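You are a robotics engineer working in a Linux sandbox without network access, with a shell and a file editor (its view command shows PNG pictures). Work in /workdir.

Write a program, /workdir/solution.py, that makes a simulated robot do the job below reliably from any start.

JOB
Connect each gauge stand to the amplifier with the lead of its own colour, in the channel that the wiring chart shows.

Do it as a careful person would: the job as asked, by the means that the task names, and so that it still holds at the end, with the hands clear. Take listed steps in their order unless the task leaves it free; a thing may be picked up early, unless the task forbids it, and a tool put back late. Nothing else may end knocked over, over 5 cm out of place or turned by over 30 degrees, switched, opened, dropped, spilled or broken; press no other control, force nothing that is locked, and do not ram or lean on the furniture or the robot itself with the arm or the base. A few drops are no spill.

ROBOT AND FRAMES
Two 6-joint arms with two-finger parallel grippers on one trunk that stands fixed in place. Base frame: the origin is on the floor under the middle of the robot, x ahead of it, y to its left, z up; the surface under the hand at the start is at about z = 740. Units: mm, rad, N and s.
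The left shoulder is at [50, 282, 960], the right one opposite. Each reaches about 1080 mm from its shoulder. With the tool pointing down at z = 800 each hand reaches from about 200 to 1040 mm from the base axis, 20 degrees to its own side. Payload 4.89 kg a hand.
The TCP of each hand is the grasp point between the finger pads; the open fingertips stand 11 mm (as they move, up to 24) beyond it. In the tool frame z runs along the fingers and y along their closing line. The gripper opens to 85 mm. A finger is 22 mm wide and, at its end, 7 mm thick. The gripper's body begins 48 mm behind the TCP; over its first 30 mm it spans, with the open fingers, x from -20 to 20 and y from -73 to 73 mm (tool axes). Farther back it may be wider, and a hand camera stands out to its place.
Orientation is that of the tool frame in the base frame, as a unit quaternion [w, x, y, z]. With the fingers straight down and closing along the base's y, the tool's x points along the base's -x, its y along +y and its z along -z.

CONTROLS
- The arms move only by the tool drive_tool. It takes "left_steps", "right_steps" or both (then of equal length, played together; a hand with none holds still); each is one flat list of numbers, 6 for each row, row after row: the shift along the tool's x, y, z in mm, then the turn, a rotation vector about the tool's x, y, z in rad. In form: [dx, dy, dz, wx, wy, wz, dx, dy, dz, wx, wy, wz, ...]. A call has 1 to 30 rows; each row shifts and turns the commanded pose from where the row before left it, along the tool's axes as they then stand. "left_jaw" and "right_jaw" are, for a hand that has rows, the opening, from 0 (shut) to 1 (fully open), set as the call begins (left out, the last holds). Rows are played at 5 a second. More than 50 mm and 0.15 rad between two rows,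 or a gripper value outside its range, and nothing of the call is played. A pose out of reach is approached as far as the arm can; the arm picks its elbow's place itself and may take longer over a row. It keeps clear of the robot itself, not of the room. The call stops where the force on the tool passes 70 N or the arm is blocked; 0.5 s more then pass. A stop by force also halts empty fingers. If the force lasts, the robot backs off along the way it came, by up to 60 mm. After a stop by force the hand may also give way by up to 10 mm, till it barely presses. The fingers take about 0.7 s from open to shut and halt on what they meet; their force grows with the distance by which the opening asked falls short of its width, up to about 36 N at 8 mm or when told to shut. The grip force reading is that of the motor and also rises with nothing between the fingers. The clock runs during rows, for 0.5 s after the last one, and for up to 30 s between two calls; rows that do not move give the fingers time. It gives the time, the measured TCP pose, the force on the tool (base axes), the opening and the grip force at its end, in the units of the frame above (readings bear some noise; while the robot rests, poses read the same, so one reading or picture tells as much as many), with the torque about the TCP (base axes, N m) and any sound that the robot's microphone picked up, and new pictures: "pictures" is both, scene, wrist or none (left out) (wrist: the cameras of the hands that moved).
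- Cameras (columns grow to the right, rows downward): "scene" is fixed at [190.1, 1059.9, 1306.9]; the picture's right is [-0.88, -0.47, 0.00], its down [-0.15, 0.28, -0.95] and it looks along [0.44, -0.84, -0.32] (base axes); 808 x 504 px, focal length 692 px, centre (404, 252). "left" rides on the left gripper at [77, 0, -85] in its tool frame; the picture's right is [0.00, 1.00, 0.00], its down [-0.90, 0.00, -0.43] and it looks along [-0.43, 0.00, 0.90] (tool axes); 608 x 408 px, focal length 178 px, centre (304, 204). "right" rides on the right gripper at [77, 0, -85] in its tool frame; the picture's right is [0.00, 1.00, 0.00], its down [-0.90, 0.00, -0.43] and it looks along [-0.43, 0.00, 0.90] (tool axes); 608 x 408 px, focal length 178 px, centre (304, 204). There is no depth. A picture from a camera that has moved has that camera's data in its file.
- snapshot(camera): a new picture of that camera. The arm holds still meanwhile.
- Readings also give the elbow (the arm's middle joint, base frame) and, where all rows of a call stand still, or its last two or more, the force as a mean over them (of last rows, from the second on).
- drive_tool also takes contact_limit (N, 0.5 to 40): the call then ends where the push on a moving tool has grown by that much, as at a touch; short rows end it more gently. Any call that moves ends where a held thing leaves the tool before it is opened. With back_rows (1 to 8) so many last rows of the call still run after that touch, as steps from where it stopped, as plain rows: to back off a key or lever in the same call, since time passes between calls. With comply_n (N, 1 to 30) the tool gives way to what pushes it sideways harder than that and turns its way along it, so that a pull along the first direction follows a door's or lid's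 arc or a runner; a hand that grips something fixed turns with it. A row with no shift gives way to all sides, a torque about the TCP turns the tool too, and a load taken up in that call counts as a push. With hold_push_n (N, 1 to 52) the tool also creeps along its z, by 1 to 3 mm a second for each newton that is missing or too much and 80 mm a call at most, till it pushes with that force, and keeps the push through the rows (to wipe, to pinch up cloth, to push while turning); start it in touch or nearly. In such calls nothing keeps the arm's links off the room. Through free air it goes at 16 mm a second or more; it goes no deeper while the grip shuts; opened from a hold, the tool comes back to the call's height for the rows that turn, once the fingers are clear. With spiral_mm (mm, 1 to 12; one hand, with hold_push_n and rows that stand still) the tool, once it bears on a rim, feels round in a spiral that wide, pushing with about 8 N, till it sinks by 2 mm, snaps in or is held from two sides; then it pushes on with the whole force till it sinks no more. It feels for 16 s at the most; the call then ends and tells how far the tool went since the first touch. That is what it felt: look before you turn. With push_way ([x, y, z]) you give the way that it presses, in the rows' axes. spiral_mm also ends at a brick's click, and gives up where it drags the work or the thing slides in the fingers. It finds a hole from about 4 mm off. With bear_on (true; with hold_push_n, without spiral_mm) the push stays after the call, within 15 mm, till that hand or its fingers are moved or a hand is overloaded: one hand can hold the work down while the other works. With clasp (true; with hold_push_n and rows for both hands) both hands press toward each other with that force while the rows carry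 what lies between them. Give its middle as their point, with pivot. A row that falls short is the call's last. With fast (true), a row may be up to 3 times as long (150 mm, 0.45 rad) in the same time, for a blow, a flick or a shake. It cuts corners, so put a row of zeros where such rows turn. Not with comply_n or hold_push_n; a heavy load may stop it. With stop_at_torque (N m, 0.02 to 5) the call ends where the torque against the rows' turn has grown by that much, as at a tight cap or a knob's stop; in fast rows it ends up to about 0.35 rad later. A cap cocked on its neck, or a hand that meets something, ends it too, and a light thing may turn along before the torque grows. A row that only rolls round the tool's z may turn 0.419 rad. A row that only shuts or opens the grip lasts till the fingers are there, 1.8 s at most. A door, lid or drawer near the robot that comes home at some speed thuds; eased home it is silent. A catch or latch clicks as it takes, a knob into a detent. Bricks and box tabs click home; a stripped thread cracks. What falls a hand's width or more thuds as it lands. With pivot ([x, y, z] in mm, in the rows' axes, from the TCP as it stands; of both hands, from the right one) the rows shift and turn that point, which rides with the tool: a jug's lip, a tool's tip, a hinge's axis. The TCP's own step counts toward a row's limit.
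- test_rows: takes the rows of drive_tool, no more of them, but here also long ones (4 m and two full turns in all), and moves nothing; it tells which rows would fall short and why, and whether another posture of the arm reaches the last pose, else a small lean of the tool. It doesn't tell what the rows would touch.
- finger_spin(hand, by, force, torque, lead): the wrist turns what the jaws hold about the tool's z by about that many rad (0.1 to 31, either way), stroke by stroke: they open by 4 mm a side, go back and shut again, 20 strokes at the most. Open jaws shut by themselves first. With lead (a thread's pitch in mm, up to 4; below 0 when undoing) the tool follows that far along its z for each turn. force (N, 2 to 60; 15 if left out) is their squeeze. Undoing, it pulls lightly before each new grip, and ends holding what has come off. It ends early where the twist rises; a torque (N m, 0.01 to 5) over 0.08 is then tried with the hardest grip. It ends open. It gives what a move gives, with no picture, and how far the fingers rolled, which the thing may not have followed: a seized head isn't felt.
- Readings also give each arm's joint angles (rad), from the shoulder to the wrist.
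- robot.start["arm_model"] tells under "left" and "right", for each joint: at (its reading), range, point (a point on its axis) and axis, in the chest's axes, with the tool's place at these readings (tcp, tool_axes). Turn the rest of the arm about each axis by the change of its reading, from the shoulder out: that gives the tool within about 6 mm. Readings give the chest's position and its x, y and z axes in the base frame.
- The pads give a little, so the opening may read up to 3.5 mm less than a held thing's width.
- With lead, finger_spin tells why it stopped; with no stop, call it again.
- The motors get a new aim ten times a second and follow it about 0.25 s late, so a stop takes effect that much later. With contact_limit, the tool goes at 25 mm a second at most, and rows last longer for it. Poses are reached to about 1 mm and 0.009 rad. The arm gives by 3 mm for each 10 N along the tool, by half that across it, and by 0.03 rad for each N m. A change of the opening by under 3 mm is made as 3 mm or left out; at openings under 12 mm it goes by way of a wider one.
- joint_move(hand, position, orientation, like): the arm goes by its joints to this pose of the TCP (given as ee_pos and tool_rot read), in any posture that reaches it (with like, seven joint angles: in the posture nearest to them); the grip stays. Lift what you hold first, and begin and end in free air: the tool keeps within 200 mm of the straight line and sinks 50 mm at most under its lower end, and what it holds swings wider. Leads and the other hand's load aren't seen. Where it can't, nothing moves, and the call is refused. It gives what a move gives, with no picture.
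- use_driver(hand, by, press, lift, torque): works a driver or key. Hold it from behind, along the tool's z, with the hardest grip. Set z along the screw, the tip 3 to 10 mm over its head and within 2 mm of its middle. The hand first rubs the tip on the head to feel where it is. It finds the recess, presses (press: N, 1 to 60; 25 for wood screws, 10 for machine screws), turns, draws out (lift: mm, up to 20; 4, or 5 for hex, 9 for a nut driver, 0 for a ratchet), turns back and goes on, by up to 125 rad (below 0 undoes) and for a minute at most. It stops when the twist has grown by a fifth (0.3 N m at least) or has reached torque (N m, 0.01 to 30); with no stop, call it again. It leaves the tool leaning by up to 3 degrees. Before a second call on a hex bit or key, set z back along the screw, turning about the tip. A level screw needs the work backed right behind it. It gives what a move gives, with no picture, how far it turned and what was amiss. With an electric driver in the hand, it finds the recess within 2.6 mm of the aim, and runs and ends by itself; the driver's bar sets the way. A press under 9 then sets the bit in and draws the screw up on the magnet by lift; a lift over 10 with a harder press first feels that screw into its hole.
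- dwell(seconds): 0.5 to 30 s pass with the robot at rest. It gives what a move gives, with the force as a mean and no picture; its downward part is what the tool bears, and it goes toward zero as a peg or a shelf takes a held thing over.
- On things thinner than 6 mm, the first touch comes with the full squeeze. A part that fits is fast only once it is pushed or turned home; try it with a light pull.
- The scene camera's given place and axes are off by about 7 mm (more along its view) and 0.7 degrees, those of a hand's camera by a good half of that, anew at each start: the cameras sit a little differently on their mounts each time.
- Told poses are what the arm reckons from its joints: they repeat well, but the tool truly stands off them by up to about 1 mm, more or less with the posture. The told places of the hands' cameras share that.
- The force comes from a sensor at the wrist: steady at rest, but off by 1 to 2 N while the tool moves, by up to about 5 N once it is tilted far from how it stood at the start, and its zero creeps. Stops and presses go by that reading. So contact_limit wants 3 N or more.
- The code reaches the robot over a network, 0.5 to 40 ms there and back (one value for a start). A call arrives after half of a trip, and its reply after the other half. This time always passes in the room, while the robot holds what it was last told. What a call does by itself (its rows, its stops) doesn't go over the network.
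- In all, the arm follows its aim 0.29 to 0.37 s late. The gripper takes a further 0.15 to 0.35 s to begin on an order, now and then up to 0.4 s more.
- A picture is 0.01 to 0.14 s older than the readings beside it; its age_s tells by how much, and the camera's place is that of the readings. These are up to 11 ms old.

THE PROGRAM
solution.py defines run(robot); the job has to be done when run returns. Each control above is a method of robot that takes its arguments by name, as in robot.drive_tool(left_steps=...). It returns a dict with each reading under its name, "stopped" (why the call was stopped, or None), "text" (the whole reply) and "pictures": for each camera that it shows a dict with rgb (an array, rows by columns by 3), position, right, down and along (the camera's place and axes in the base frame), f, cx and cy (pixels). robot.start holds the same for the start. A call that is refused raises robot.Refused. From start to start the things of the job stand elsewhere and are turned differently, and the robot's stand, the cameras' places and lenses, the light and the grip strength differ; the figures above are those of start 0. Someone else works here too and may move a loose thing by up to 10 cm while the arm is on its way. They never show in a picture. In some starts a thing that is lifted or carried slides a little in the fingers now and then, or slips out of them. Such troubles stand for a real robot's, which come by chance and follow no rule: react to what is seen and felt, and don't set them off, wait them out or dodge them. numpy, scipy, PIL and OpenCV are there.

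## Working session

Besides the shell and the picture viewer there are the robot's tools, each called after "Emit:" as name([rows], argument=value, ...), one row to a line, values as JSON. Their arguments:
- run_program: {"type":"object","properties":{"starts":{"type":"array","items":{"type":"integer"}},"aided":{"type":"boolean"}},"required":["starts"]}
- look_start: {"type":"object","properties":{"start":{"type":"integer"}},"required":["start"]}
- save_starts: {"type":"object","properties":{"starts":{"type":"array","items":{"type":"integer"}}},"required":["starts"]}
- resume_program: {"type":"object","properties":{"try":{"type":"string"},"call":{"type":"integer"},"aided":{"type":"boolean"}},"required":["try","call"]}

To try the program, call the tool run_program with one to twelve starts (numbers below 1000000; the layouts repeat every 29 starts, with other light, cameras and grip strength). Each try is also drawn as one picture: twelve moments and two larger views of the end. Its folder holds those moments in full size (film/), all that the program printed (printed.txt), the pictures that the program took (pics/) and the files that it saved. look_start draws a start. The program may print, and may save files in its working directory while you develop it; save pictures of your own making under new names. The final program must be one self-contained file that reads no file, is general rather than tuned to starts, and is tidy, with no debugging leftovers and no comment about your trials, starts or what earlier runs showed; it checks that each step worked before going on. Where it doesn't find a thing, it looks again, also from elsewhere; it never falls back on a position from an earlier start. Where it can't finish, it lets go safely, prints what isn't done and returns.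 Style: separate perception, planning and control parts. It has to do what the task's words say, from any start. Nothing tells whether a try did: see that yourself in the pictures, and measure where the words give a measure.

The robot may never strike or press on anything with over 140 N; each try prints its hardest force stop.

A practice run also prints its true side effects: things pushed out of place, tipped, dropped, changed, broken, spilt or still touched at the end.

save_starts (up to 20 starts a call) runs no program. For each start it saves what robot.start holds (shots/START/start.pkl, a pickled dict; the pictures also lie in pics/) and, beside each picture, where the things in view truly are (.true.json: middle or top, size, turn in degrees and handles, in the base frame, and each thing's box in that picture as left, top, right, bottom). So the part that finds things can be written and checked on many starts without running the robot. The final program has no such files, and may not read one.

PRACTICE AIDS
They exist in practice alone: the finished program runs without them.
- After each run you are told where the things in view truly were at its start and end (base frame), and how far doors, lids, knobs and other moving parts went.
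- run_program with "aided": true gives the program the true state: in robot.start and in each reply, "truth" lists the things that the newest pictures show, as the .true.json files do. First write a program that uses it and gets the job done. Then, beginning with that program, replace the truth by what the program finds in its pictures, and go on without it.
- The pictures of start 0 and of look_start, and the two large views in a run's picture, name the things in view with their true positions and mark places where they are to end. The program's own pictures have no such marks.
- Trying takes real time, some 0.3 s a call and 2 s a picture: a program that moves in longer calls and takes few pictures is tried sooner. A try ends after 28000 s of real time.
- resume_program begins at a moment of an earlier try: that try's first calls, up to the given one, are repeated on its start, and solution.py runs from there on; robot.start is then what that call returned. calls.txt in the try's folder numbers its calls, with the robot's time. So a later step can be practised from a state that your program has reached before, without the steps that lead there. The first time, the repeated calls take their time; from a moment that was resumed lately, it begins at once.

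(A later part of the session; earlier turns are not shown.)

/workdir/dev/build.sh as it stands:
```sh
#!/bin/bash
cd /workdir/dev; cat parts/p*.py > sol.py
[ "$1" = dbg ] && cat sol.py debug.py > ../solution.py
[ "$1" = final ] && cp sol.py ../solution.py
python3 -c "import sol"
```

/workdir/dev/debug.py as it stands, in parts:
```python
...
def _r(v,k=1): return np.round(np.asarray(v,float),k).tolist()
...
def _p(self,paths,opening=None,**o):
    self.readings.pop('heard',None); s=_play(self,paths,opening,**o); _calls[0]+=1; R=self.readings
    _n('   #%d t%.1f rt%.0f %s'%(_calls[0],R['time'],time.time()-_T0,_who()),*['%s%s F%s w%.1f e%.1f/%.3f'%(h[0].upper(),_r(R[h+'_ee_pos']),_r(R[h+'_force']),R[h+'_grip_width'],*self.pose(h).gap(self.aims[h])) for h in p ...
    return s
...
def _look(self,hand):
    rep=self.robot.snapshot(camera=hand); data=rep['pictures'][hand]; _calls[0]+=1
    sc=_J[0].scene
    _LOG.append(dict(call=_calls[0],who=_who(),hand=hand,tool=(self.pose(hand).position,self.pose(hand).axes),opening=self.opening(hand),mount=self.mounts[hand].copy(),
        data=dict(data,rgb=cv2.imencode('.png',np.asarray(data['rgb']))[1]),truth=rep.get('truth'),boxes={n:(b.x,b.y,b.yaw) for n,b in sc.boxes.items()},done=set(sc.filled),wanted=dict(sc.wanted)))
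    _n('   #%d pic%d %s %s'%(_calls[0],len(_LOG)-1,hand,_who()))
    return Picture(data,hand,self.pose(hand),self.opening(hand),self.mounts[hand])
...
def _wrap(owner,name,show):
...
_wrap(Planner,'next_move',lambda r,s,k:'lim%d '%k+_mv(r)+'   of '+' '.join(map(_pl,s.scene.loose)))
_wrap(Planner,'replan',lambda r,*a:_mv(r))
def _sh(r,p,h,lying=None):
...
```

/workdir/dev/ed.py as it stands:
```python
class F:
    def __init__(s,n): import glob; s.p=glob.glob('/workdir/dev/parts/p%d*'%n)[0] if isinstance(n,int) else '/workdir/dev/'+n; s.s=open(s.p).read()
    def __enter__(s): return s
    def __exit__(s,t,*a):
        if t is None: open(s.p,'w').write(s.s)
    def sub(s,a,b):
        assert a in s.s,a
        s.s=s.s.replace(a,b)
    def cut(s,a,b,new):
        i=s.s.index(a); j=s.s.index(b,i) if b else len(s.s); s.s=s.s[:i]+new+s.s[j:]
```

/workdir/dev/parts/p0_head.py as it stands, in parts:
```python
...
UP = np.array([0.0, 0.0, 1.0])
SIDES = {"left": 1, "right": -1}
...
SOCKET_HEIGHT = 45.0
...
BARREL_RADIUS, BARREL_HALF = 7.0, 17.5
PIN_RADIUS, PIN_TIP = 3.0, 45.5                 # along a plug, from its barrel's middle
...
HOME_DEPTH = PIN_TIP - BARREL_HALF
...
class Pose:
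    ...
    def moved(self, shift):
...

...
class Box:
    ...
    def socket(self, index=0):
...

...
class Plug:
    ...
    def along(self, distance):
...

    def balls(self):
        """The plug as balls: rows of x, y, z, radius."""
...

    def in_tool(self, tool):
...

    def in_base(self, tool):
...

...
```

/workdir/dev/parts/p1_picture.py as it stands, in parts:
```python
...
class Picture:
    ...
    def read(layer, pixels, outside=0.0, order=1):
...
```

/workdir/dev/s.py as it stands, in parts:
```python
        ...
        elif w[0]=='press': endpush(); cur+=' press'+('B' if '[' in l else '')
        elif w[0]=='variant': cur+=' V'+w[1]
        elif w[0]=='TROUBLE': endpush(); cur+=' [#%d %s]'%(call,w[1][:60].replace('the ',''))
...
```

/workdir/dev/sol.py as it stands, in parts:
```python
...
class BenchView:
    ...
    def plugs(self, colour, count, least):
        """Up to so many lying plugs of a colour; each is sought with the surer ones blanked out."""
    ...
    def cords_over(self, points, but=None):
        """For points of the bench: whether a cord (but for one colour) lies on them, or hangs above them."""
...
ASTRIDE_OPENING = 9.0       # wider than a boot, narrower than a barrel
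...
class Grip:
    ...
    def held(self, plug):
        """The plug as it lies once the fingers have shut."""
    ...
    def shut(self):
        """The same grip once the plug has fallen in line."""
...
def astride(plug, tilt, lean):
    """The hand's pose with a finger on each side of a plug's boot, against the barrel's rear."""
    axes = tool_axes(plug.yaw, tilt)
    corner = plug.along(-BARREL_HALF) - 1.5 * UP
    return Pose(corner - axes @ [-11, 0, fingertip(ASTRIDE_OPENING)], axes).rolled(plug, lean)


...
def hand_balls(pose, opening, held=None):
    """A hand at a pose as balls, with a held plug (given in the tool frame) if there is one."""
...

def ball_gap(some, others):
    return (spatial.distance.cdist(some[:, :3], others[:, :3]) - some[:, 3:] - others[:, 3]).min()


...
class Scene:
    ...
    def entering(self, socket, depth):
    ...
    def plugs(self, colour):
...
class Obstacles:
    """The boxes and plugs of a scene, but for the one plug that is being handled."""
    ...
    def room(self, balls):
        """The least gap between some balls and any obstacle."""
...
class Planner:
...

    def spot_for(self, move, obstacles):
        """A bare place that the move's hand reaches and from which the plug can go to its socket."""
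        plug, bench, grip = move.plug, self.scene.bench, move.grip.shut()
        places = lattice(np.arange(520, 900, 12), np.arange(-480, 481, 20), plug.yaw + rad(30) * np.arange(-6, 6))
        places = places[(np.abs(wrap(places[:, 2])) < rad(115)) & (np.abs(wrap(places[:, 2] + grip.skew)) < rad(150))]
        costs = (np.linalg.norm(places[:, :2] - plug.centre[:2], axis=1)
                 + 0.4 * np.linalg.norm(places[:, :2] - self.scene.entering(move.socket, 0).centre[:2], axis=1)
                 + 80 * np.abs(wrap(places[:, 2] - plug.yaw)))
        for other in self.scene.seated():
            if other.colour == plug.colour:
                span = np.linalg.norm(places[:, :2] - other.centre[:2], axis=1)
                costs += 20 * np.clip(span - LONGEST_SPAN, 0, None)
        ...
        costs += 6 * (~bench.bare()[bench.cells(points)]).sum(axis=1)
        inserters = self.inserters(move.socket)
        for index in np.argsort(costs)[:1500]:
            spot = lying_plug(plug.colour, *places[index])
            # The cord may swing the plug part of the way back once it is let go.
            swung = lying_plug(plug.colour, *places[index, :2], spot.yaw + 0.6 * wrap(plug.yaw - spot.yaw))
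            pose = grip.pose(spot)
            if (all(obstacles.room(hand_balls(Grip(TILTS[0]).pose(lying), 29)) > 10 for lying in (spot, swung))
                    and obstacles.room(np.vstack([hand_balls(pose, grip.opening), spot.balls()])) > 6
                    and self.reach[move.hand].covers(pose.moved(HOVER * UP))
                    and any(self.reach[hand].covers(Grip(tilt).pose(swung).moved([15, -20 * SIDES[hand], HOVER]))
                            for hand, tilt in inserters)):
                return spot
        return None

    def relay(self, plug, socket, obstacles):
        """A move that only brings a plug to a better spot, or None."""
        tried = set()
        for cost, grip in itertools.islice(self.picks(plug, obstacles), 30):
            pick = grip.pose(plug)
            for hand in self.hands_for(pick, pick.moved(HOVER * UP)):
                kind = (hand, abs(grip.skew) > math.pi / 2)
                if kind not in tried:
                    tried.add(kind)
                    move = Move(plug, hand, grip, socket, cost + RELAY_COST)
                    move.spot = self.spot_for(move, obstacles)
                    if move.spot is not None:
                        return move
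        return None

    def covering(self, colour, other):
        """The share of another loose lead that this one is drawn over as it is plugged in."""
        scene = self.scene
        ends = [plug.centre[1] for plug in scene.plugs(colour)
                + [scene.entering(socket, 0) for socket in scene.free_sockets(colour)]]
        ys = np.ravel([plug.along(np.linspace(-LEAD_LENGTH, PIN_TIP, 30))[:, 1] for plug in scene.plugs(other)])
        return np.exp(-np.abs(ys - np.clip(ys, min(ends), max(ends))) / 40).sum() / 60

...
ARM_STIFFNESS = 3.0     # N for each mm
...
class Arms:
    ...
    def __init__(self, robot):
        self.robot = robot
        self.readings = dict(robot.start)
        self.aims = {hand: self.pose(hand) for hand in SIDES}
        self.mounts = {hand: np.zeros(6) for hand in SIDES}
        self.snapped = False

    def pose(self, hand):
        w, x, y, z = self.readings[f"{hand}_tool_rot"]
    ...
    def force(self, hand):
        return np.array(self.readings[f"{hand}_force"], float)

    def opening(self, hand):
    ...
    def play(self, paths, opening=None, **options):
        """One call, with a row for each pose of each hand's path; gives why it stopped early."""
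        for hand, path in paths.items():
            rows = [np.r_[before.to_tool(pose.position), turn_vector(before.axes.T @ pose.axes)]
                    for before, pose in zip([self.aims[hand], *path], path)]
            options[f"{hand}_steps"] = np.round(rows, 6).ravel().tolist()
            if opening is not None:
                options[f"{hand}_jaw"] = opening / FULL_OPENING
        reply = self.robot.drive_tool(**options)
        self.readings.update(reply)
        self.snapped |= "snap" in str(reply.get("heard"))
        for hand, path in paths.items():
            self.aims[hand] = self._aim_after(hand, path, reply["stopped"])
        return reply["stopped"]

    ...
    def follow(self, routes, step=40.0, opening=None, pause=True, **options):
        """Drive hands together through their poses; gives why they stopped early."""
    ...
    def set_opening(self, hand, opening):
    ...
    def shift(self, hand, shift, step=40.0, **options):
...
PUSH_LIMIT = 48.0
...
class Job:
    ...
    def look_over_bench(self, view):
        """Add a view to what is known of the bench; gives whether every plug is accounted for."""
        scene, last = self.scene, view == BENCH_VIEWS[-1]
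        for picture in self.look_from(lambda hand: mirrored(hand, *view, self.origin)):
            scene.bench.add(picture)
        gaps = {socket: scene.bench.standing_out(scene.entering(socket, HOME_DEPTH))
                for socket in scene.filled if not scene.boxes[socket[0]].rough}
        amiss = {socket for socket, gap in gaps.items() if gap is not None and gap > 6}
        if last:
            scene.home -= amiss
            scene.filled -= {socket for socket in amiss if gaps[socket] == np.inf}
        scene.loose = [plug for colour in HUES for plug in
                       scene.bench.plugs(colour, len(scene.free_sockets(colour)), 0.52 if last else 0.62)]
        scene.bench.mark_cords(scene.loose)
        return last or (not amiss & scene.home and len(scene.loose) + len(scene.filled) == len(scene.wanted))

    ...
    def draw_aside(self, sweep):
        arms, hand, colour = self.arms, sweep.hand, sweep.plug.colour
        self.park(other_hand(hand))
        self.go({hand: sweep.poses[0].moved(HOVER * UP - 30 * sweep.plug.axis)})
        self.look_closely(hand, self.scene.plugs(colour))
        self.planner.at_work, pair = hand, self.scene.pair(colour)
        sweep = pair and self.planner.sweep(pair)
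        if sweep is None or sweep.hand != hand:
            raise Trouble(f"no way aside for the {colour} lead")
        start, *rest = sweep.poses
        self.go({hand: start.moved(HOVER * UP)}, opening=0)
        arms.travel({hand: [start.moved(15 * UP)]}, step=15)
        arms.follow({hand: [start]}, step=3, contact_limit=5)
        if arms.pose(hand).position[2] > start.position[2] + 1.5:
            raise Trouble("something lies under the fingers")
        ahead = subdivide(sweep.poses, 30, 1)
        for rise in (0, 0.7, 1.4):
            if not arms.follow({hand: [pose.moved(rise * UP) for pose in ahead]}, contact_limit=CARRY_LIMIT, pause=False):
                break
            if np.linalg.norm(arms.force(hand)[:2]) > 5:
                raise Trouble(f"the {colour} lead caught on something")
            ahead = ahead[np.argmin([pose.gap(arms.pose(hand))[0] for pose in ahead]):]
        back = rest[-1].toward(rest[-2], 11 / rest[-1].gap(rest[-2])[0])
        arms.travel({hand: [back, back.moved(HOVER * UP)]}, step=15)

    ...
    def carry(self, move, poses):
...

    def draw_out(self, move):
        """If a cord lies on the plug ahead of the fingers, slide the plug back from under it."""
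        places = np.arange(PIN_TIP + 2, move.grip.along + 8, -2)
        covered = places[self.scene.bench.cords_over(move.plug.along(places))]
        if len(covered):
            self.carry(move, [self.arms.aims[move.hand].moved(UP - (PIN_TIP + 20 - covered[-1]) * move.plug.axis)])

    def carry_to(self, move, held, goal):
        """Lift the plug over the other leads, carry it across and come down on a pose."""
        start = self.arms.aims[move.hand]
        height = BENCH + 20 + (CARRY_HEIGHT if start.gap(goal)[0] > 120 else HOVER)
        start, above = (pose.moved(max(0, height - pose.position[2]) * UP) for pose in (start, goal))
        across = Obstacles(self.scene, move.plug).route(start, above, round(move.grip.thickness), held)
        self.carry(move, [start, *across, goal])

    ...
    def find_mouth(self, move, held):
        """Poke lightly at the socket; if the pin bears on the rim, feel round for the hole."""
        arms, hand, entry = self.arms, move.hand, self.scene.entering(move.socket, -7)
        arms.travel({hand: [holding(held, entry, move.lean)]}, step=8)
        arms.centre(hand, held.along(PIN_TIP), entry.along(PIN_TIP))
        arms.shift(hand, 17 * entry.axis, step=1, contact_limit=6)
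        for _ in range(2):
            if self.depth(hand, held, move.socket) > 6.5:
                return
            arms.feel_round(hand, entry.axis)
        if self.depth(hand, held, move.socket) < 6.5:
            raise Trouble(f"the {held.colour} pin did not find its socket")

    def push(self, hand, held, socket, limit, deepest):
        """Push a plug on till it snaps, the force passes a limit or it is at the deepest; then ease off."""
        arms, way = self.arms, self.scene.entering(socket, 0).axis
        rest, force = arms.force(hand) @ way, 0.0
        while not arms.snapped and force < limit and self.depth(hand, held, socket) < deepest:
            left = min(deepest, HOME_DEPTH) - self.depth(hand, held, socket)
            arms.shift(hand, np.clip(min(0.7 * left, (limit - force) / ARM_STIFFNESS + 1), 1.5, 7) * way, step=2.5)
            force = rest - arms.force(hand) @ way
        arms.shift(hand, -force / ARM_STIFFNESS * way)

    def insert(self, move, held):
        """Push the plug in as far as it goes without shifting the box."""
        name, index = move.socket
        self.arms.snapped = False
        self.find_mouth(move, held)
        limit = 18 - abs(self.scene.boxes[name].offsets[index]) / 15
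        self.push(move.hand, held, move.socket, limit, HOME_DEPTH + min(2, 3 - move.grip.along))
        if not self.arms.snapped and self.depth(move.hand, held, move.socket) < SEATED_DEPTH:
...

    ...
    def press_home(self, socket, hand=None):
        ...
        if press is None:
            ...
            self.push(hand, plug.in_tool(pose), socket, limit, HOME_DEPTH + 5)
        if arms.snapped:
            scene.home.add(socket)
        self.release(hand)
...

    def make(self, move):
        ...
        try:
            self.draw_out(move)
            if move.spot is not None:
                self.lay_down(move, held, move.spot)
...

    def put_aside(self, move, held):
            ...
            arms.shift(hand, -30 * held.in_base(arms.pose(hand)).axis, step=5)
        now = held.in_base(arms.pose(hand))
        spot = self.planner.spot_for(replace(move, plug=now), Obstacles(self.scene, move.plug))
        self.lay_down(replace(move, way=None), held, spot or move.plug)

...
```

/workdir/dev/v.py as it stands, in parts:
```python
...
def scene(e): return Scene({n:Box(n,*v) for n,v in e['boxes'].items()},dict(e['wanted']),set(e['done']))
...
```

View /workdir/runs/017_start142/film.png

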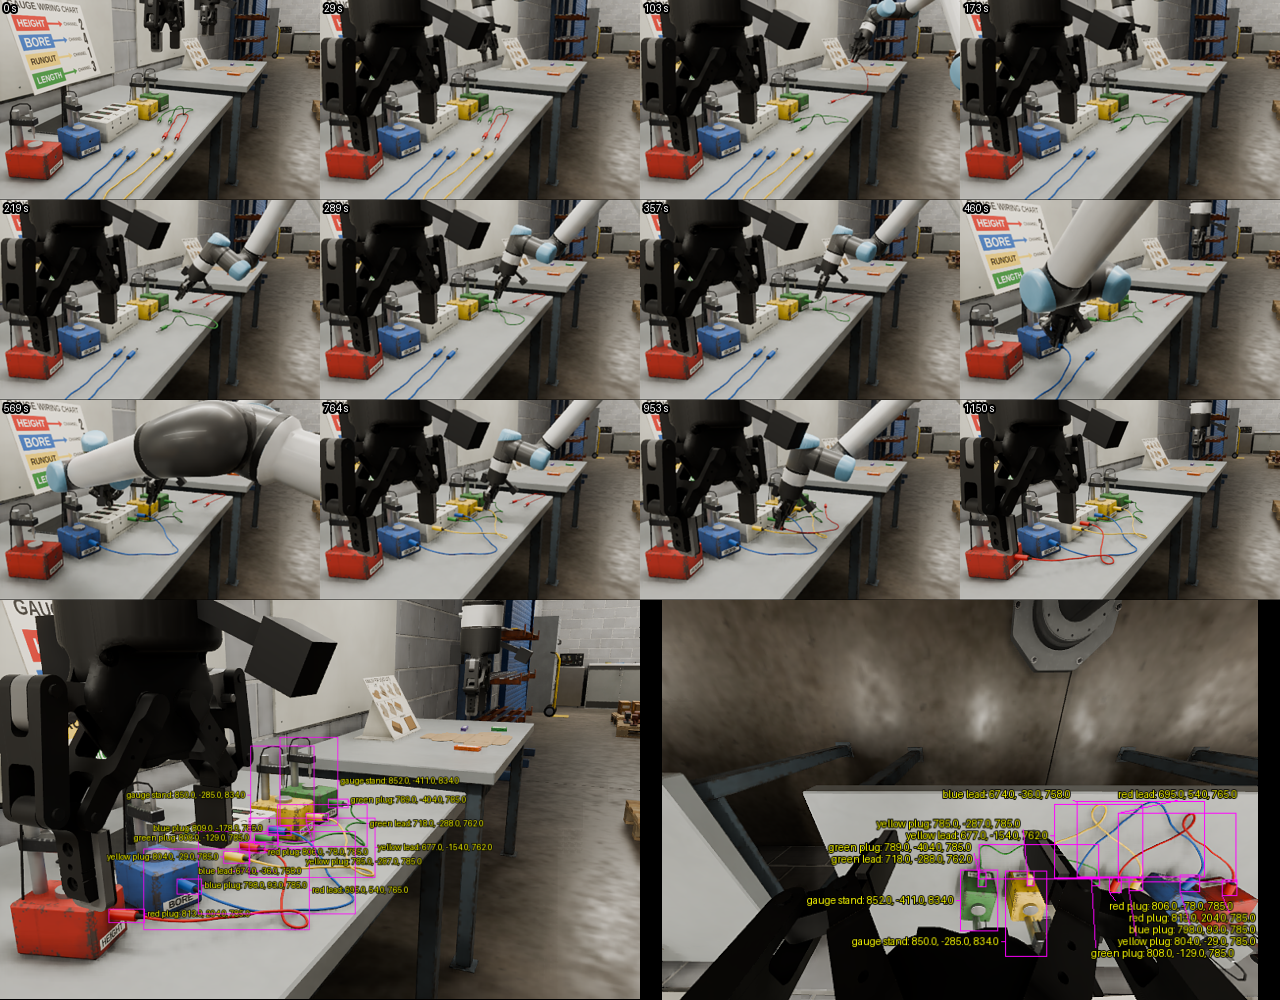

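```bash
cd /workdir/dev; cp -r parts parts_v17; cat > e8.py <<'EOF'
from ed import F
with F(6) as f:
    f.sub('''        self.snapped = False

    def pose''','''        self.zeros = {hand: np.zeros(3) for hand in SIDES}
        self.snapped = False    # a plug was heard to go home
        self.popped = False     # a plug was heard to come out

    def pose''')
    f.sub('''        return np.array(self.readings[f"{hand}_force"], float)
''','''        return np.array(self.readings[f"{hand}_force"], float) - self.zeros[hand]

    def tare(self, hand):
        """Take the force that a hand in free air now reads as zero."""
        self.zeros[hand] = self.zeros[hand] + self.force(hand)
''')
    f.sub('''        self.snapped |= "snap" in str(reply.get("heard"))
''','''        self.snapped |= "snap" in str(reply.get("heard"))
        self.popped |= "pop" in str(reply.get("heard"))
''')
with F(5) as f:
    f.sub("corner = plug.along(-BARREL_HALF) - 1.5 * UP","corner = plug.along(-BARREL_HALF) - 4 * UP")
    f.sub('''    def spot_for(self, move, obstacles):
        """A bare place that the move's hand reaches and from which the plug can go to its socket."""
        plug, bench, grip = move.plug, self.scene.bench, move.grip.shut()
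''','''    def spot_for(self, move, plug):
        """A bare place, clear of all sockets, from which the move's plug (now as given) can go to its own."""
        bench, grip = self.scene.bench, move.grip.shut()
        obstacles = Obstacles(replace(self.scene, filled=set(self.scene.wanted)), move.plug)
''')
    f.sub('''                    and obstacles.room(np.vstack([hand_balls(pose, grip.opening), spot.balls()])) > 6
''','''                    and obstacles.room(np.vstack([hand_balls(pose, grip.opening), spot.balls(), lifted(spot)])) > 6
''')
    f.sub("move.spot = self.spot_for(move, obstacles)","move.spot = self.spot_for(move, plug)")
    f.sub('''def ball_gap(some''','''def lifted(plug, back=0.0):
    """A lying plug as balls, slid back and raised to the height of the sockets."""
    return replace(plug, centre=plug.along(-back) + (SOCKET_HEIGHT - BARREL_RADIUS) * UP).balls()


def ball_gap(some''')
    f.sub('''    def covering(self, colour, other):''','''    def way_out(self, move):
        """How far a plug has to slide back before it is lifted, to come out from under cords and seated plugs."""
        places, obstacles = np.arange(move.grip.along + 9, PIN_TIP + 3, 2), Obstacles(self.scene, move.plug)
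        covered = places[self.scene.bench.cords_over(move.plug.along(places))]
        back = PIN_TIP + 20 - covered[0] if len(covered) else 0
        while back < 50 and obstacles.room(lifted(move.plug, back)) < 2:
            back += 10
        return back

    def covering(self, colour, other):''')
with F(7) as f:
    f.cut('''    def draw_out(self, move):''','''    def carry_to(''','')
    f.sub('''            self.draw_out(move)
''','''            back = self.planner.way_out(move)
            if back:
                self.carry(move, [self.arms.aims[move.hand].moved(UP - back * move.plug.axis)])
''')
    f.sub('''        now = held.in_base(arms.pose(hand))
        spot = self.planner.spot_for(replace(move, plug=now), Obstacles(self.scene, move.plug))
''','''        spot = self.planner.spot_for(move, held.in_base(arms.pose(hand)))
''')
    f.sub('''        arms.shift(hand, 17 * entry.axis''','''        arms.tare(hand)
        arms.shift(hand, 17 * entry.axis''')
    f.cut('''        """Push a plug on till it snaps''','''    def insert(self''','''        """Push a plug on till it snaps, the force passes a limit or it is at the deepest; then ease off.

        The hand gives way to the side as it goes, since a side load jams the pin.
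        """
        arms, way = self.arms, self.scene.entering(socket, 0).axis
        for _ in range(30):
            force, depth = -arms.force(hand) @ way, self.depth(hand, held, socket)
            aside = arms.force(hand) + force * way
            straight = np.linalg.norm(aside) < 2 + force / 20
            if arms.snapped or depth > deepest or force > limit + 8 * (not straight):
                break
            ahead = np.clip(min(0.7 * (HOME_DEPTH - depth), (limit - force) / ARM_STIFFNESS + 1), 1.5, 3.5)
            arms.shift(hand, ahead * (1 if straight else 0.2) * way + 0.8 * aside / ARM_STIFFNESS, step=2.5)
        arms.shift(hand, arms.force(hand) / ARM_STIFFNESS)

''')
    f.cut('''        arms.snapped = False
        for opening, limit in''','''        if arms.snapped:
            scene.home''','''        arms.snapped, held = False, plug.in_tool(pose)
        arms.set_opening(hand, ASTRIDE_OPENING)
        arms.tare(hand)
        self.push(hand, held, socket, 5, HOME_DEPTH + 12)
        arms.set_opening(hand, 0)
        self.push(hand, held, socket, PUSH_LIMIT, max(HOME_DEPTH + 5, self.depth(hand, held, socket) + 11))
''')
    f.sub('''        amiss = {socket for socket, gap in gaps.items() if gap is not None and gap > 6}
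''','''        amiss = {socket for socket, gap in gaps.items() if gap is not None and gap > (5 if self.arms.popped else 12)}
''')
    f.sub('''        arms.follow({hand: [start]}, step=3, contact_limit=5)
''','''        arms.tare(hand)
        arms.follow({hand: [start]}, step=3, contact_limit=5)
''')
with F('debug.py') as f:
    f.sub("_r(R[h+'_force'])","_r(self.force(h))")
    f.sub("_wrap(Planner,'replan'","_wrap(Planner,'way_out',lambda r,*a:round(r))\n_wrap(Planner,'replan'")
with F('s.py') as f:
    f.sub("        elif w[0]=='variant'","        elif w[0]=='way_out': cur+=' back'+w[1] if w[1]!='0' else ''\n        elif w[0]=='variant'")
EOF
python e8.py && ./build.sh dbg; python - <<'EOF'
import re
s=open('/workdir/dev/debug.py').read()
s=s.replace("cv2.imencode('.png',np.asarray(data['rgb']))[1]","cv2.imencode('.png',np.asarray(data['rgb']))[1]")
print(len(s))
EOF
```

```text
3908
```

Emit:
run_program(starts=[119,125,126,131,142,145,147,149,152,156,162,164])

```text
start 119: the program ran to its end; ended at 757 s after 361 calls; force stops 0; side effects: none; picture: runs/018_start119/film.png
truly, at the start (base frame, mm): red lead middle [636.0, -227.0, 740.0]; red plug middle [663.0, -74.0, 747.0], turned -19.0 degrees; red plug middle [703.0, -87.0, 747.0], turned -19.0 degrees; blue lead middle [785.0, 186.0, 743.0]; blue plug middle [774.0, 30.0, 747.0], turned 10.0 degrees; blue plug middle [815.0, 33.0, 747.0], turned -178.0 degrees; yellow lead middle [664.0, 246.0, 743.0]; yellow plug middle [667.0, 90.0, 747.0], turned -178.0 degrees; yellow plug middle [708.0, 97.0, 747.0], turned 13.0 degrees; green lead middle [799.0, -271.0, 743.0]; green plug middle [774.0, -121.0, 747.0], turned 12.0 degrees; green plug middle [816.0, -114.0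, 747.0], turned -172.0 degrees; gauge stand middle [918.0, 141.0, 834.0], turned -76.0 degrees
truly, at the end (base frame, mm): red lead middle [747.0, 112.0, 765.0]; red plug middle [866.0, -13.0, 785.0], turned 17.0 degrees; red plug middle [863.0, 257.0, 785.0], turned 110.0 degrees; blue lead middle [717.0, -4.0, 760.0]; blue plug middle [859.0, -113.0, 785.0], turned -112.0 degrees; blue plug middle [856.0, 125.0, 785.0], turned -101.0 degrees; yellow lead middle [733.0, -73.0, 764.0]; yellow plug middle [869.0, 36.0, 785.0], turned -113.0 degrees; yellow plug middle [835.0, -216.0, 785.0], turned 87.0 degrees; green lead middle [724.0, -171.0, 771.0]; green plug middle [863.0, -63.0, 785.0], turned -95.0 degrees; green plug middle [835.0, -328.0, 785.0], turned -109.0 degrees
All four stands are connected.

start 125: the program ran to its end; ended at 970 s after 450 calls; force stops 0; side effects: none; picture: runs/018_start125/film.png
truly, at the start (base frame, mm): red lead middle [647.0, -166.0, 743.0]; red plug middle [650.0, -10.0, 747.0], turned -7.0 degrees; red plug middle [692.0, -16.0, 747.0], turned -3.0 degrees; blue lead middle [779.0, 229.0, 743.0]; blue plug middle [750.0, 79.0, 747.0], turned -7.0 degrees; blue plug middle [791.0, 72.0, 747.0], turned 170.0 degrees; yellow lead middle [627.0, 340.0, 734.0]; yellow plug middle [657.0, 189.0, 747.0], turned -159.0 degrees; yellow plug middle [696.0, 203.0, 747.0], turned -160.0 degrees; green lead middle [781.0, -237.0, 743.0]; green plug middle [749.0, -88.0, 747.0], turned 14.0 degrees; green plug middle [791.0, -80.0, 747.0], turned -170.0 degrees; gauge stand middle [885.0, 238.0, 834.0], turned -78.0 degrees
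truly, at the end (base frame, mm): red lead middle [711.0, 189.0, 766.0]; red plug middle [845.0, 77.0, 785.0], turned -65.0 degrees; red plug middle [813.0, 359.0, 785.0], turned 85.0 degrees; blue lead middle [724.0, 99.0, 769.0]; blue plug middle [847.0, -23.0, 785.0], turned -87.0 degrees; blue plug middle [824.0, 225.0, 785.0], turned -79.0 degrees; yellow lead middle [726.0, 28.0, 776.0]; yellow plug middle [843.0, 127.0, 785.0], turned -87.0 degrees; yellow plug middle [826.0, -137.0, 785.0], turned 80.0 degrees; green lead middle [734.0, -136.0, 774.0]; green plug middle [847.0, 27.0, 785.0], turned -89.0 degrees; green plug middle [818.0, -264.0, 785.0], turned 94.0 degrees; gauge stand middle [877.0, 351.0, 834.0], turned -97.0 degrees
All four stands are connected.

start 126: the program ran to its end; ended at 816 s after 384 calls; force stops 0; side effects: none; picture: runs/018_start126/film.png
truly, at the start (base frame, mm): red lead middle [570.0, -343.0, 731.0]; red plug middle [604.0, -193.0, 747.0], turned -23.0 degrees; red plug middle [643.0, -209.0, 747.0], turned -23.0 degrees; blue lead middle [734.0, 115.0, 743.0]; blue plug middle [703.0, -34.0, 747.0], turned -9.0 degrees; blue plug middle [743.0, -42.0, 747.0], turned 168.0 degrees; yellow lead middle [642.0, 138.0, 743.0]; yellow plug middle [607.0, -13.0, 747.0], turned 168.0 degrees; yellow plug middle [649.0, -18.0, 747.0], turned -1.0 degrees; green lead middle [725.0, -390.0, 743.0]; green plug middle [713.0, -235.0, 747.0], turned 3.0 degrees; green plug middle [755.0, -238.0, 747.0], turned 174.0 degrees; gauge stand middle [835.0, 210.0, 834.0], turned -86.0 degrees; gauge stand middle [830.0, 61.0, 834.0], turned -91.0 degrees; gauge stand middle [852.0, -275.0, 834.0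], turned -93.0 degrees
truly, at the end (base frame, mm): red lead middle [655.0, 60.0, 767.0]; red plug middle [781.0, -79.0, 785.0], turned -93.0 degrees; red plug middle [771.0, 205.0, 785.0], turned 96.0 degrees; blue lead middle [635.0, -66.0, 757.0]; blue plug middle [780.0, -179.0, 785.0], turned -109.0 degrees; blue plug middle [766.0, 61.0, 785.0], turned -98.0 degrees; yellow lead middle [662.0, -150.0, 764.0]; yellow plug middle [781.0, -29.0, 785.0], turned 157.0 degrees; yellow plug middle [788.0, -272.0, 785.0], turned 89.0 degrees; green lead middle [704.0, -272.0, 759.0]; green plug middle [780.0, -129.0, 785.0], turned -86.0 degrees; green plug middle [887.0, -372.0, 785.0], turned 85.0 degrees
All four stands are connected.

start 131: the program ran to its end; ended at 942 s after 427 calls; force stops 0; side effects: none; picture: runs/018_start131/film.png
truly, at the start (base frame, mm): red lead middle [598.0, -360.0, 743.0]; red plug middle [613.0, -205.0, 747.0], turned -12.0 degrees; red plug middle [654.0, -215.0, 747.0], turned -11.0 degrees; blue lead middle [723.0, 258.0, 743.0]; blue plug middle [701.0, 103.0, 747.0], turned 5.0 degrees; blue plug middle [743.0, 103.0, 747.0], turned 177.0 degrees; yellow lead middle [605.0, 100.0, 742.0]; yellow plug middle [667.0, -43.0, 747.0], turned -149.0 degrees; yellow plug middle [703.0, -20.0, 747.0], turned -149.0 degrees; green lead middle [755.0, -305.0, 743.0]; green plug middle [700.0, -159.0, 747.0], turned 19.0 degrees; green plug middle [741.0, -150.0, 747.0], turned -170.0 degrees; gauge stand middle [865.0, -367.0, 834.0], turned -97.0 degrees; gauge stand middle [883.0, -250.0, 834.0], turned -98.0 degrees; gauge stand middle [819.0, 252.0, 834.0], turned -74.0 degrees
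truly, at the end (base frame, mm): red lead middle [663.0, 87.0, 775.0]; red plug middle [758.0, 234.0, 785.0], turned 106.0 degrees; red plug middle [800.0, -35.0, 785.0], turned -97.0 degrees; blue lead middle [644.0, 9.0, 759.0]; blue plug middle [781.0, -134.0, 785.0], turned -101.0 degrees; blue plug middle [776.0, 126.0, 785.0], turned -99.0 degrees; yellow lead middle [678.0, -106.0, 773.0]; yellow plug middle [809.0, 14.0, 785.0], turned -102.0 degrees; yellow plug middle [821.0, -241.0, 785.0], turned -98.0 degrees; green lead middle [695.0, -225.0, 772.0]; green plug middle [790.0, -84.0, 785.0], turned -107.0 degrees; green plug middle [801.0, -359.0, 785.0], turned -98.0 degrees; gauge stand middle [865.0, -367.0, 834.0], turned -97.0 degrees; gauge stand middle [819.0, 252.0, 834.0], turned -74.0 degrees
Trying again: the yellow plug sits askew in the fingers.
All four stands are connected.

start 142: the program ran to its end; ended at 841 s after 390 calls; force stops 0; side effects: none; picture: runs/018_start142/film.png
truly, at the start (base frame, mm): red lead middle [673.0, -268.0, 743.0]; red plug middle [622.0, -121.0, 747.0], turned -169.0 degrees; red plug middle [663.0, -112.0, 747.0], turned -169.0 degrees; blue lead middle [701.0, 197.0, 743.0]; blue plug middle [696.0, 41.0, 747.0], turned 12.0 degrees; blue plug middle [737.0, 45.0, 747.0], turned -176.0 degrees; yellow lead middle [623.0, 149.0, 743.0]; yellow plug middle [595.0, -4.0, 747.0], turned 171.0 degrees; yellow plug middle [637.0, -6.0, 747.0], turned 1.0 degrees; green lead middle [726.0, -382.0, 751.0]; green plug middle [710.0, -266.0, 747.0], turned -165.0 degrees; green plug middle [750.0, -253.0, 747.0], turned -164.0 degrees; gauge stand middle [853.0, -412.0, 834.0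], turned -96.0 degrees; gauge stand middle [844.0, -285.0, 834.0], turned -88.0 degrees; gauge stand middle [860.0, 77.0, 834.0], turned -105.0 degrees; gauge stand middle [874.0, 223.0, 834.0], turned -73.0 degrees
truly, at the end (base frame, mm): red lead middle [695.0, 54.0, 765.0]; red plug middle [806.0, -79.0, 785.0], turned -80.0 degrees; red plug middle [814.0, 204.0, 785.0], turned 107.0 degrees; blue lead middle [674.0, -37.0, 758.0]; blue plug middle [809.0, -178.0, 785.0], turned 95.0 degrees; blue plug middle [798.0, 93.0, 785.0], turned 80.0 degrees; yellow lead middle [675.0, -154.0, 762.0]; yellow plug middle [804.0, -29.0, 785.0], turned 147.0 degrees; yellow plug middle [780.0, -287.0, 785.0], turned 96.0 degrees; green lead middle [694.0, -233.0, 769.0]; green plug middle [807.0, -129.0, 785.0], turned -85.0 degrees; green plug middle [790.0, -405.0, 785.0], turned 81.0 degrees; gauge stand middle [853.0, -412.0, 834.0], turned -96.0 degrees; gauge stand middle [844.0, -285.0, 834.0], turned -88.0 degrees
All four stands are connected.

start 145: the program ran to its end; ended at 758 s after 366 calls; force stops 0; side effects: none; picture: runs/018_start145/film.png
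truly, at the start (base frame, mm): red lead middle [670.0, -226.0, 743.0]; red plug middle [657.0, -70.0, 747.0], turned 3.0 degrees; red plug middle [699.0, -72.0, 747.0], turned 3.0 degrees; blue lead middle [808.0, 224.0, 743.0]; blue plug middle [760.0, 82.0, 747.0], turned -19.0 degrees; blue plug middle [798.0, 67.0, 747.0], turned 157.0 degrees; yellow lead middle [706.0, 235.0, 743.0]; yellow plug middle [660.0, 86.0, 747.0], turned 164.0 degrees; yellow plug middle [702.0, 80.0, 747.0], turned -5.0 degrees; green lead middle [751.0, -245.0, 743.0]; green plug middle [735.0, -90.0, 747.0], turned 5.0 degrees; green plug middle [777.0, -92.0, 747.0], turned 175.0 degrees; gauge stand middle [925.0, -141.0, 834.0], turned -109.0 degrees; gauge stand middle [961.0, -271.0, 834.0], turned -101.0 degrees; gauge stand middle [907.0, 361.0, 834.0], turned -93.0 degrees; gauge stand middle [889.0, 234.0, 834.0], turned -94.0 degrees
truly, at the end (base frame, mm): red lead middle [739.0, 225.0, 761.0]; red plug middle [865.0, 82.0, 785.0], turned -89.0 degrees; red plug middle [844.0, 365.0, 785.0], turned 90.0 degrees; blue lead middle [763.0, 155.0, 762.0]; blue plug middle [844.0, -16.0, 785.0], turned -101.0 degrees; blue plug middle [826.0, 237.0, 785.0], turned -92.0 degrees; yellow lead middle [752.0, 25.0, 763.0]; yellow plug middle [876.0, 131.0, 785.0], turned -103.0 degrees; yellow plug middle [865.0, -121.0, 785.0], turned 76.0 degrees; green lead middle [750.0, -101.0, 760.0]; green plug middle [855.0, 33.0, 785.0], turned 60.0 degrees; green plug middle [898.0, -258.0, 785.0], turned 65.0 degrees
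All four stands are connected.

start 147: the program ran to its end; ended at 849 s after 417 calls; force stops 0; side effects: none; picture: runs/018_start147/film.png
truly, at the start (base frame, mm): red lead middle [632.0, -291.0, 743.0]; red plug middle [624.0, -135.0, 747.0], turned 1.0 degrees; red plug middle [666.0, -139.0, 747.0], turned 1.0 degrees; blue lead middle [775.0, 100.0, 743.0]; blue plug middle [706.0, -40.0, 747.0], turned -13.0 degrees; blue plug middle [745.0, -53.0, 747.0], turned 159.0 degrees; yellow lead middle [727.0, 211.0, 743.0]; yellow plug middle [633.0, 86.0, 747.0], turned 144.0 degrees; yellow plug middle [670.0, 66.0, 747.0], turned -25.0 degrees; green lead middle [730.0, -374.0, 743.0]; green plug middle [702.0, -220.0, 747.0], turned 9.0 degrees; green plug middle [744.0, -219.0, 747.0], turned 180.0 degrees; gauge stand middle [873.0, 77.0, 834.0], turned -80.0 degrees; gauge stand middle [855.0, -406.0, 834.0], turned -79.0 degrees; gauge stand middle [896.0, 228.0, 834.0], turned -74.0 degrees; gauge stand middle [879.0, -281.0, 834.0], turned -82.0 degrees
truly, at the end (base frame, mm): red lead middle [694.0, 71.0, 764.0]; red plug middle [777.0, -71.0, 785.0], turned -89.0 degrees; red plug middle [835.0, 210.0, 785.0], turned 105.0 degrees; blue lead middle [654.0, -49.0, 758.0]; blue plug middle [776.0, -172.0, 785.0], turned -102.0 degrees; blue plug middle [809.0, 66.0, 785.0], turned -83.0 degrees; yellow lead middle [682.0, -165.0, 765.0]; yellow plug middle [779.0, -22.0, 785.0], turned 157.0 degrees; yellow plug middle [817.0, -289.0, 785.0], turned 98.0 degrees; green lead middle [660.0, -272.0, 758.0]; green plug middle [776.0, -122.0, 785.0], turned -22.0 degrees; green plug middle [792.0, -418.0, 785.0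], turned 95.0 degrees; gauge stand middle [855.0, -406.0, 834.0], turned -79.0 degrees
All four stands are connected.

start 149: the program ran to its end; ended at 1018 s after 559 calls; force stops 0; side effects: none; picture: runs/018_start149/film.png
truly, at the start (base frame, mm): red lead middle [754.0, -279.0, 743.0]; red plug middle [727.0, -125.0, 747.0], turned 8.0 degrees; red plug middle [769.0, -124.0, 747.0], turned 8.0 degrees; blue lead middle [872.0, 240.0, 743.0]; blue plug middle [809.0, 101.0, 747.0], turned -21.0 degrees; blue plug middle [847.0, 84.0, 747.0], turned 156.0 degrees; yellow lead middle [755.0, 131.0, 743.0]; yellow plug middle [733.0, -23.0, 747.0], turned 173.0 degrees; yellow plug middle [775.0, -23.0, 747.0], turned 4.0 degrees; green lead middle [853.0, -366.0, 743.0]; green plug middle [822.0, -228.0, 747.0], turned 31.0 degrees; green plug middle [860.0, -210.0, 747.0], turned -157.0 degrees; gauge stand middle [980.0, 264.0, 834.0], turned -88.0 degrees; gauge stand middle [945.0, 121.0, 834.0], turned -83.0 degrees; gauge stand middle [928.0, -375.0, 834.0], turned -102.0 degrees; gauge stand middle [976.0, -247.0, 834.0], turned -95.0 degrees
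truly, at the end (base frame, mm): red lead middle [766.0, -177.0, 754.0]; red plug middle [890.0, -18.0, 785.0], turned 14.0 degrees; red plug middle [842.0, -408.0, 747.0], turned 26.0 degrees; blue lead middle [838.0, -58.0, 785.0]; blue plug middle [883.0, -117.0, 785.0], turned 103.0 degrees; blue plug middle [876.0, 97.0, 785.0], turned -66.0 degrees; yellow lead middle [791.0, -102.0, 764.0]; yellow plug middle [897.0, 32.0, 785.0], turned 55.0 degrees; yellow plug middle [913.0, -241.0, 785.0], turned -96.0 degrees; green lead middle [757.0, -191.0, 758.0]; green plug middle [888.0, -68.0, 785.0], turned -92.0 degrees; green plug middle [865.0, -361.0, 785.0], turned -95.0 degrees
Trying again: a hand did not reach its place.
Trying again: moved: blue.
Trying again: the red plug did not snap home.
Trying again: the red plug did not snap home.
Trying again: no room to take the yellow plug.
Trying again: the yellow plug is not where it was.
Not done: the red lead is not in the red stand.
Not done: the red lead is not in channel 2.
Not done: the yellow lead is not in channel 1.
Not done: the green lead is not in channel 3.
Not done: the blue lead is not in channel 4.

start 152: the program ran to its end; ended at 843 s after 410 calls; force stops 0; side effects: none; picture: runs/018_start152/film.png
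truly, at the start (base frame, mm): red lead middle [679.0, -354.0, 743.0]; red plug middle [665.0, -198.0, 747.0], turned 175.0 degrees; red plug middle [702.0, -201.0, 747.0], turned 25.0 degrees; blue lead middle [764.0, 74.0, 743.0]; blue plug middle [744.0, -80.0, 747.0], turned 6.0 degrees; blue plug middle [786.0, -80.0, 747.0], turned 178.0 degrees; yellow lead middle [665.0, 156.0, 743.0]; yellow plug middle [665.0, 1.0, 747.0], turned -179.0 degrees; yellow plug middle [707.0, 6.0, 747.0], turned 12.0 degrees; green lead middle [762.0, -332.0, 743.0]; green plug middle [767.0, -178.0, 747.0], turned -4.0 degrees; green plug middle [808.0, -181.0, 747.0], turned 160.0 degrees; gauge stand middle [917.0, 198.0, 834.0], turned -93.0 degrees; gauge stand middle [931.0, 66.0, 834.0], turned -85.0 degrees
truly, at the end (base frame, mm): red lead middle [735.0, 59.0, 763.0]; red plug middle [832.0, -83.0, 785.0], turned -51.0 degrees; red plug middle [854.0, 201.0, 785.0], turned 92.0 degrees; blue lead middle [714.0, -59.0, 760.0]; blue plug middle [837.0, -183.0, 785.0], turned -113.0 degrees; blue plug middle [867.0, 60.0, 785.0], turned -88.0 degrees; yellow lead middle [723.0, -161.0, 764.0]; yellow plug middle [830.0, -34.0, 785.0], turned -143.0 degrees; yellow plug middle [862.0, -281.0, 785.0], turned -153.0 degrees; green lead middle [713.0, -271.0, 759.0]; green plug middle [833.0, -134.0, 785.0], turned -84.0 degrees; green plug middle [863.0, -399.0, 785.0], turned -89.0 degrees
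All four stands are connected.

start 156: the program ran to its end; ended at 901 s after 439 calls; force stops 0; side effects: none; picture: runs/018_start156/film.png
truly, at the start (base frame, mm): red lead middle [693.0, -264.0, 743.0]; red plug middle [657.0, -113.0, 747.0], turned 11.0 degrees; red plug middle [698.0, -108.0, 747.0], turned 12.0 degrees; blue lead middle [761.0, 164.0, 743.0]; blue plug middle [749.0, 8.0, 747.0], turned 9.0 degrees; blue plug middle [790.0, 11.0, 747.0], turned -179.0 degrees; yellow lead middle [685.0, 242.0, 743.0]; yellow plug middle [668.0, 88.0, 747.0], turned 175.0 degrees; yellow plug middle [711.0, 89.0, 747.0], turned 6.0 degrees; green lead middle [761.0, -268.0, 743.0]; green plug middle [735.0, -114.0, 747.0], turned 8.0 degrees; green plug middle [777.0, -113.0, 747.0], turned 179.0 degrees; gauge stand middle [867.0, 140.0, 834.0], turned -90.0 degrees; gauge stand middle [958.0, 259.0, 834.0], turned -83.0 degrees; gauge stand middle [977.0, -344.0, 834.0], turned -122.0 degrees; gauge stand middle [933.0, -218.0, 834.0], turned -94.0 degrees
truly, at the end (base frame, mm): red lead middle [742.0, 134.0, 773.0]; red plug middle [829.0, -5.0, 785.0], turned -89.0 degrees; red plug middle [894.0, 251.0, 785.0], turned 95.0 degrees; blue lead middle [673.0, 30.0, 763.0]; blue plug middle [819.0, -104.0, 785.0], turned -94.0 degrees; blue plug middle [803.0, 140.0, 785.0], turned 99.0 degrees; yellow lead middle [731.0, -85.0, 772.0]; yellow plug middle [833.0, 45.0, 785.0], turned -140.0 degrees; yellow plug middle [869.0, -213.0, 785.0], turned 87.0 degrees; green lead middle [748.0, -186.0, 761.0]; green plug middle [823.0, -54.0, 785.0], turned 68.0 degrees; green plug middle [923.0, -311.0, 785.0], turned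 58.0 degrees
All four stands are connected.

start 162: the program ran to its end; ended at 875 s after 409 calls; force stops 0; side effects: none; picture: runs/018_start162/film.png
truly, at the start (base frame, mm): red lead middle [650.0, -222.0, 743.0]; red plug middle [668.0, -67.0, 747.0], turned -13.0 degrees; red plug middle [708.0, -78.0, 747.0], turned -13.0 degrees; blue lead middle [774.0, 220.0, 743.0]; blue plug middle [754.0, 66.0, 747.0], turned -1.0 degrees; blue plug middle [795.0, 65.0, 747.0], turned 180.0 degrees; yellow lead middle [674.0, 256.0, 745.0]; yellow plug middle [637.0, 107.0, 747.0], turned -21.0 degrees; yellow plug middle [692.0, 105.0, 747.0], turned 9.0 degrees; green lead middle [771.0, -361.0, 743.0]; green plug middle [798.0, -208.0, 747.0], turned -11.0 degrees; green plug middle [838.0, -221.0, 747.0], turned 160.0 degrees; gauge stand middle [906.0, -342.0, 834.0], turned -76.0 degrees
truly, at the end (base frame, mm): red lead middle [724.0, 111.0, 762.0]; red plug middle [825.0, -21.0, 785.0], turned -67.0 degrees; red plug middle [855.0, 237.0, 785.0], turned 88.0 degrees; blue lead middle [714.0, 11.0, 759.0]; blue plug middle [833.0, -121.0, 785.0], turned -89.0 degrees; blue plug middle [866.0, 133.0, 785.0], turned -139.0 degrees; yellow lead middle [727.0, -107.0, 770.0]; yellow plug middle [821.0, 29.0, 785.0], turned -85.0 degrees; yellow plug middle [892.0, -214.0, 785.0], turned -91.0 degrees; green lead middle [708.0, -228.0, 759.0]; green plug middle [829.0, -71.0, 785.0], turned 93.0 degrees; green plug middle [844.0, -358.0, 785.0], turned 61.0 degrees
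All four stands are connected.

start 164: the program ran to its end; ended at 944 s after 477 calls; force stops 0; side effects: none; picture: runs/018_start164/film.png
truly, at the start (base frame, mm): red lead middle [779.0, -410.0, 743.0]; red plug middle [711.0, -270.0, 747.0], turned 24.0 degrees; red plug middle [751.0, -257.0, 747.0], turned 24.0 degrees; blue lead middle [824.0, 160.0, 743.0]; blue plug middle [802.0, 6.0, 747.0], turned 5.0 degrees; blue plug middle [844.0, 5.0, 747.0], turned 178.0 degrees; yellow lead middle [716.0, 201.0, 743.0]; yellow plug middle [721.0, 46.0, 747.0], turned -177.0 degrees; yellow plug middle [763.0, 53.0, 747.0], turned 14.0 degrees; green lead middle [818.0, -254.0, 743.0]; green plug middle [787.0, -101.0, 747.0], turned 10.0 degrees; green plug middle [829.0, -99.0, 747.0], turned -179.0 degrees; gauge stand middle [962.0, -409.0, 834.0], turned -91.0 degrees; gauge stand middle [977.0, -292.0, 834.0], turned -116.0 degrees; gauge amplifier middle [942.0, -97.0, 776.0], turned -84.0 degrees
truly, at the end (base frame, mm): red lead middle [755.0, 50.0, 764.0]; red plug middle [878.0, -80.0, 785.0], turned 51.0 degrees; red plug middle [852.0, 210.0, 785.0], turned 104.0 degrees; blue lead middle [774.0, -49.0, 760.0]; blue plug middle [889.0, -179.0, 785.0], turned -85.0 degrees; blue plug middle [929.0, 76.0, 785.0], turned -92.0 degrees; yellow lead middle [773.0, -153.0, 763.0]; yellow plug middle [871.0, -30.0, 785.0], turned 171.0 degrees; yellow plug middle [921.0, -263.0, 785.0], turned 65.0 degrees; green lead middle [758.0, -274.0, 759.0]; green plug middle [884.0, -129.0, 785.0], turned -80.0 degrees; green plug middle [899.0, -408.0, 785.0], turned 79.0 degrees
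All four stands are connected.
```

```bash
cd /workdir/dev; python s.py '018_start149' -t -s | cut -c1-300; python s.py '018_*' | grep -v "^#[0-9]* p[0-9]* \(hoist\|sweep\)" | awk '/^==/ || /\[/ || /back/ || /!/' | grep -v "off\[[^ ]* [^ ]*\] \(F\|SNAP\)[^[]*$" | cut -c1-220 | head -40; ls -la ../runs/018_start149
```

```text
== 018_start149
survey {a: [884.7,-48.0,-1.0],r: [924.9,261.6,2.0],y: [920.3,-242.5,-6.3],g: [872.7,-363.8,-11.8],b: [889.7,113.2,6.4]}
#23 p13 sweep R r(749,-134,92)
#37 p16 sweep L y(755,-14,-91)
#50 p19 g(865,-220,114)->g1 R s-34 a7 => g1 R t20 s-34 a7 o46 F17/d24.8 press F6/d24.5 SNAP F16/d28.3
#98 p24 g(822,-241,99)->a3 R SNAP F14/d28.6
#126 p29 b(851,92,-114)->b1 R t28 s165 RELAYb(784,140,-114)
#140 p32 b(783,133,-129)->b1 L SNAP F13/d29.5
#169 p37 b(835,90,11)->a4 L [#177 a hand did not reach its place] st{b1:-6} [#184 moved: blue]
survey {a: [884.9,-47.8,-0.9],r: [924.8,261.8,2.0],y: [920.5,-242.4,-6.1],g: [872.7,-363.6,-11.8],b: [884.8,99.6,25.3]}
#203 p52 b(846,84,2)->a4 L held(-4,0°) back50 F15/d19.8 pressB F6/d18.2 SNAP F20/d28.6
#261 p57 y(763,426,-99)->a1 L F15/d17.6 pressB F6/d17.7 SNAP F27/d31.7
#318 p62 y(859,354,43)->y1 L RELAYy(832,240,43) st{b1:3}
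#335 p65 y(833,240,44)->y1 R t28 F20/d19.4 press F6/d19.5 SNAP F17/d28.8 st{b1:3}
#383 p70 r(756,-527,101)->a2 R s-15 => a2 R t20 s0 a0 o29 F17/d20.0 pressB F6/d19.9 F41/d33.4 [#449 red plug did not snap home]
survey {a: [884.9,-46.9,-0.9],r: [924.7,261.6,1.7],y: [920.5,-242.5,-6.1],g: [872.7,-363.6,-11.8],b: [884.8,99.6,25.3]}
 st{a1:-6,b1:4} pressB F6/d23.0 F48/d32.9 [#511 red plug did not snap home]
survey {a: [884.9,-46.9,-0.9],r: [925.1,261.7,2.0],y: [920.5,-242.5,-6.1],g: [872.7,-363.6,-11.8],b: [884.8,99.6,25.3]}
 ? st{a1:inf,b1:3,a4:inf,a3:inf,a2:inf} ? st{a1:inf,b1:3,a4:inf,a3:inf,a2:inf} st{b1:3}
#538 p101 y(737,-119,-135)->a1 R s-180 a7 RELAYy(712,-60,-105) => None [#542 no room to take yellow plug] ? ?
#554 p108 y(736,-119,-134)->a1 R a-6 [#557 yellow plug is not where it was]
== 018_start119
== 018_start125
== 018_start126
== 018_start131
#272 p44 y(755,415,60)->y1 L t28 held(0,4°) [#286 yellow plug sits askew in fingers]
== 018_start142
#82 p24 g(702,-191,73)->a3 R ! ! F18/d19.4 pressB F8/d22.1 SNAP F17/d31.7
== 018_start145
#269 p45 y(835,433,36)->y1 L t28 a-6 ! ! SNAP F11/d29.5
== 018_start147
#43 p19 g(744,-228,92)->g1 R ! ! SNAP F10/d30.8
#299 p52 r(655,-577,100)->a2 R a33 RELAYr(664,-480,100) => a2 R t20 s0 a0 o29 held(0,7°) ! F18/d20.9 pressB F7/d19.8 SNAP F23/d28.9
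== 018_start149
#169 p37 b(835,90,11)->a4 L [#177 a hand did not reach its place] [#184 moved: blue]
#203 p52 b(846,84,2)->a4 L held(-4,0°) back50 F15/d19.8 pressB F6/d18.2 SNAP F20/d28.6
#383 p70 r(756,-527,101)->a2 R s-15 => a2 R t20 s0 a0 o29 F17/d20.0 pressB F6/d19.9 F41/d33.4 [#449 red plug did not snap home]
 pressB F6/d23.0 F48/d32.9 [#511 red plug did not snap home]
#538 p101 y(737,-119,-135)->a1 R s-180 a7 RELAYy(712,-60,-105) => None [#542 no room to take yellow plug] ? ?
#554 p108 y(736,-119,-134)->a1 R a-6 [#557 yellow plug is not where it was]
== 018_start152
#287 p45 y(796,277,46)->y1 R t28 ! ! SNAP F12/d29.7
== 018_start156
== 018_start162
#363 p60 y(762,299,61)->y1 R t28 ! ! F21/d20.4 press F8/d19.4 SNAP F22/d28.4
== 018_start164
total 40972
drwxr-xr-x  4 agent agent     4096 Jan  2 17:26 .
drwxr-xr-x 82 agent agent     4096 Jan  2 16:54 ..
-rw-r--r--  1 agent agent    12482 Jan  1  1970 calls.txt
drwxr-xr-x  2 agent agent     4096 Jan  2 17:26 film
-rw-r--r--  1 agent agent  1644643 Jan  1  1970 film.png
-rw-r--r--  1 agent agent 40084944 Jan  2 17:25 log.pkl
-rw-r--r--  1 agent agent    61568 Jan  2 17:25 notes.txt
drwxr-xr-x  2 agent agent    12288 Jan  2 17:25 pics
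-rw-r--r--  1 agent agent      493 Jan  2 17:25 printed.txt
-rw-r--r--  1 agent agent   102930 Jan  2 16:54 solution.py
```

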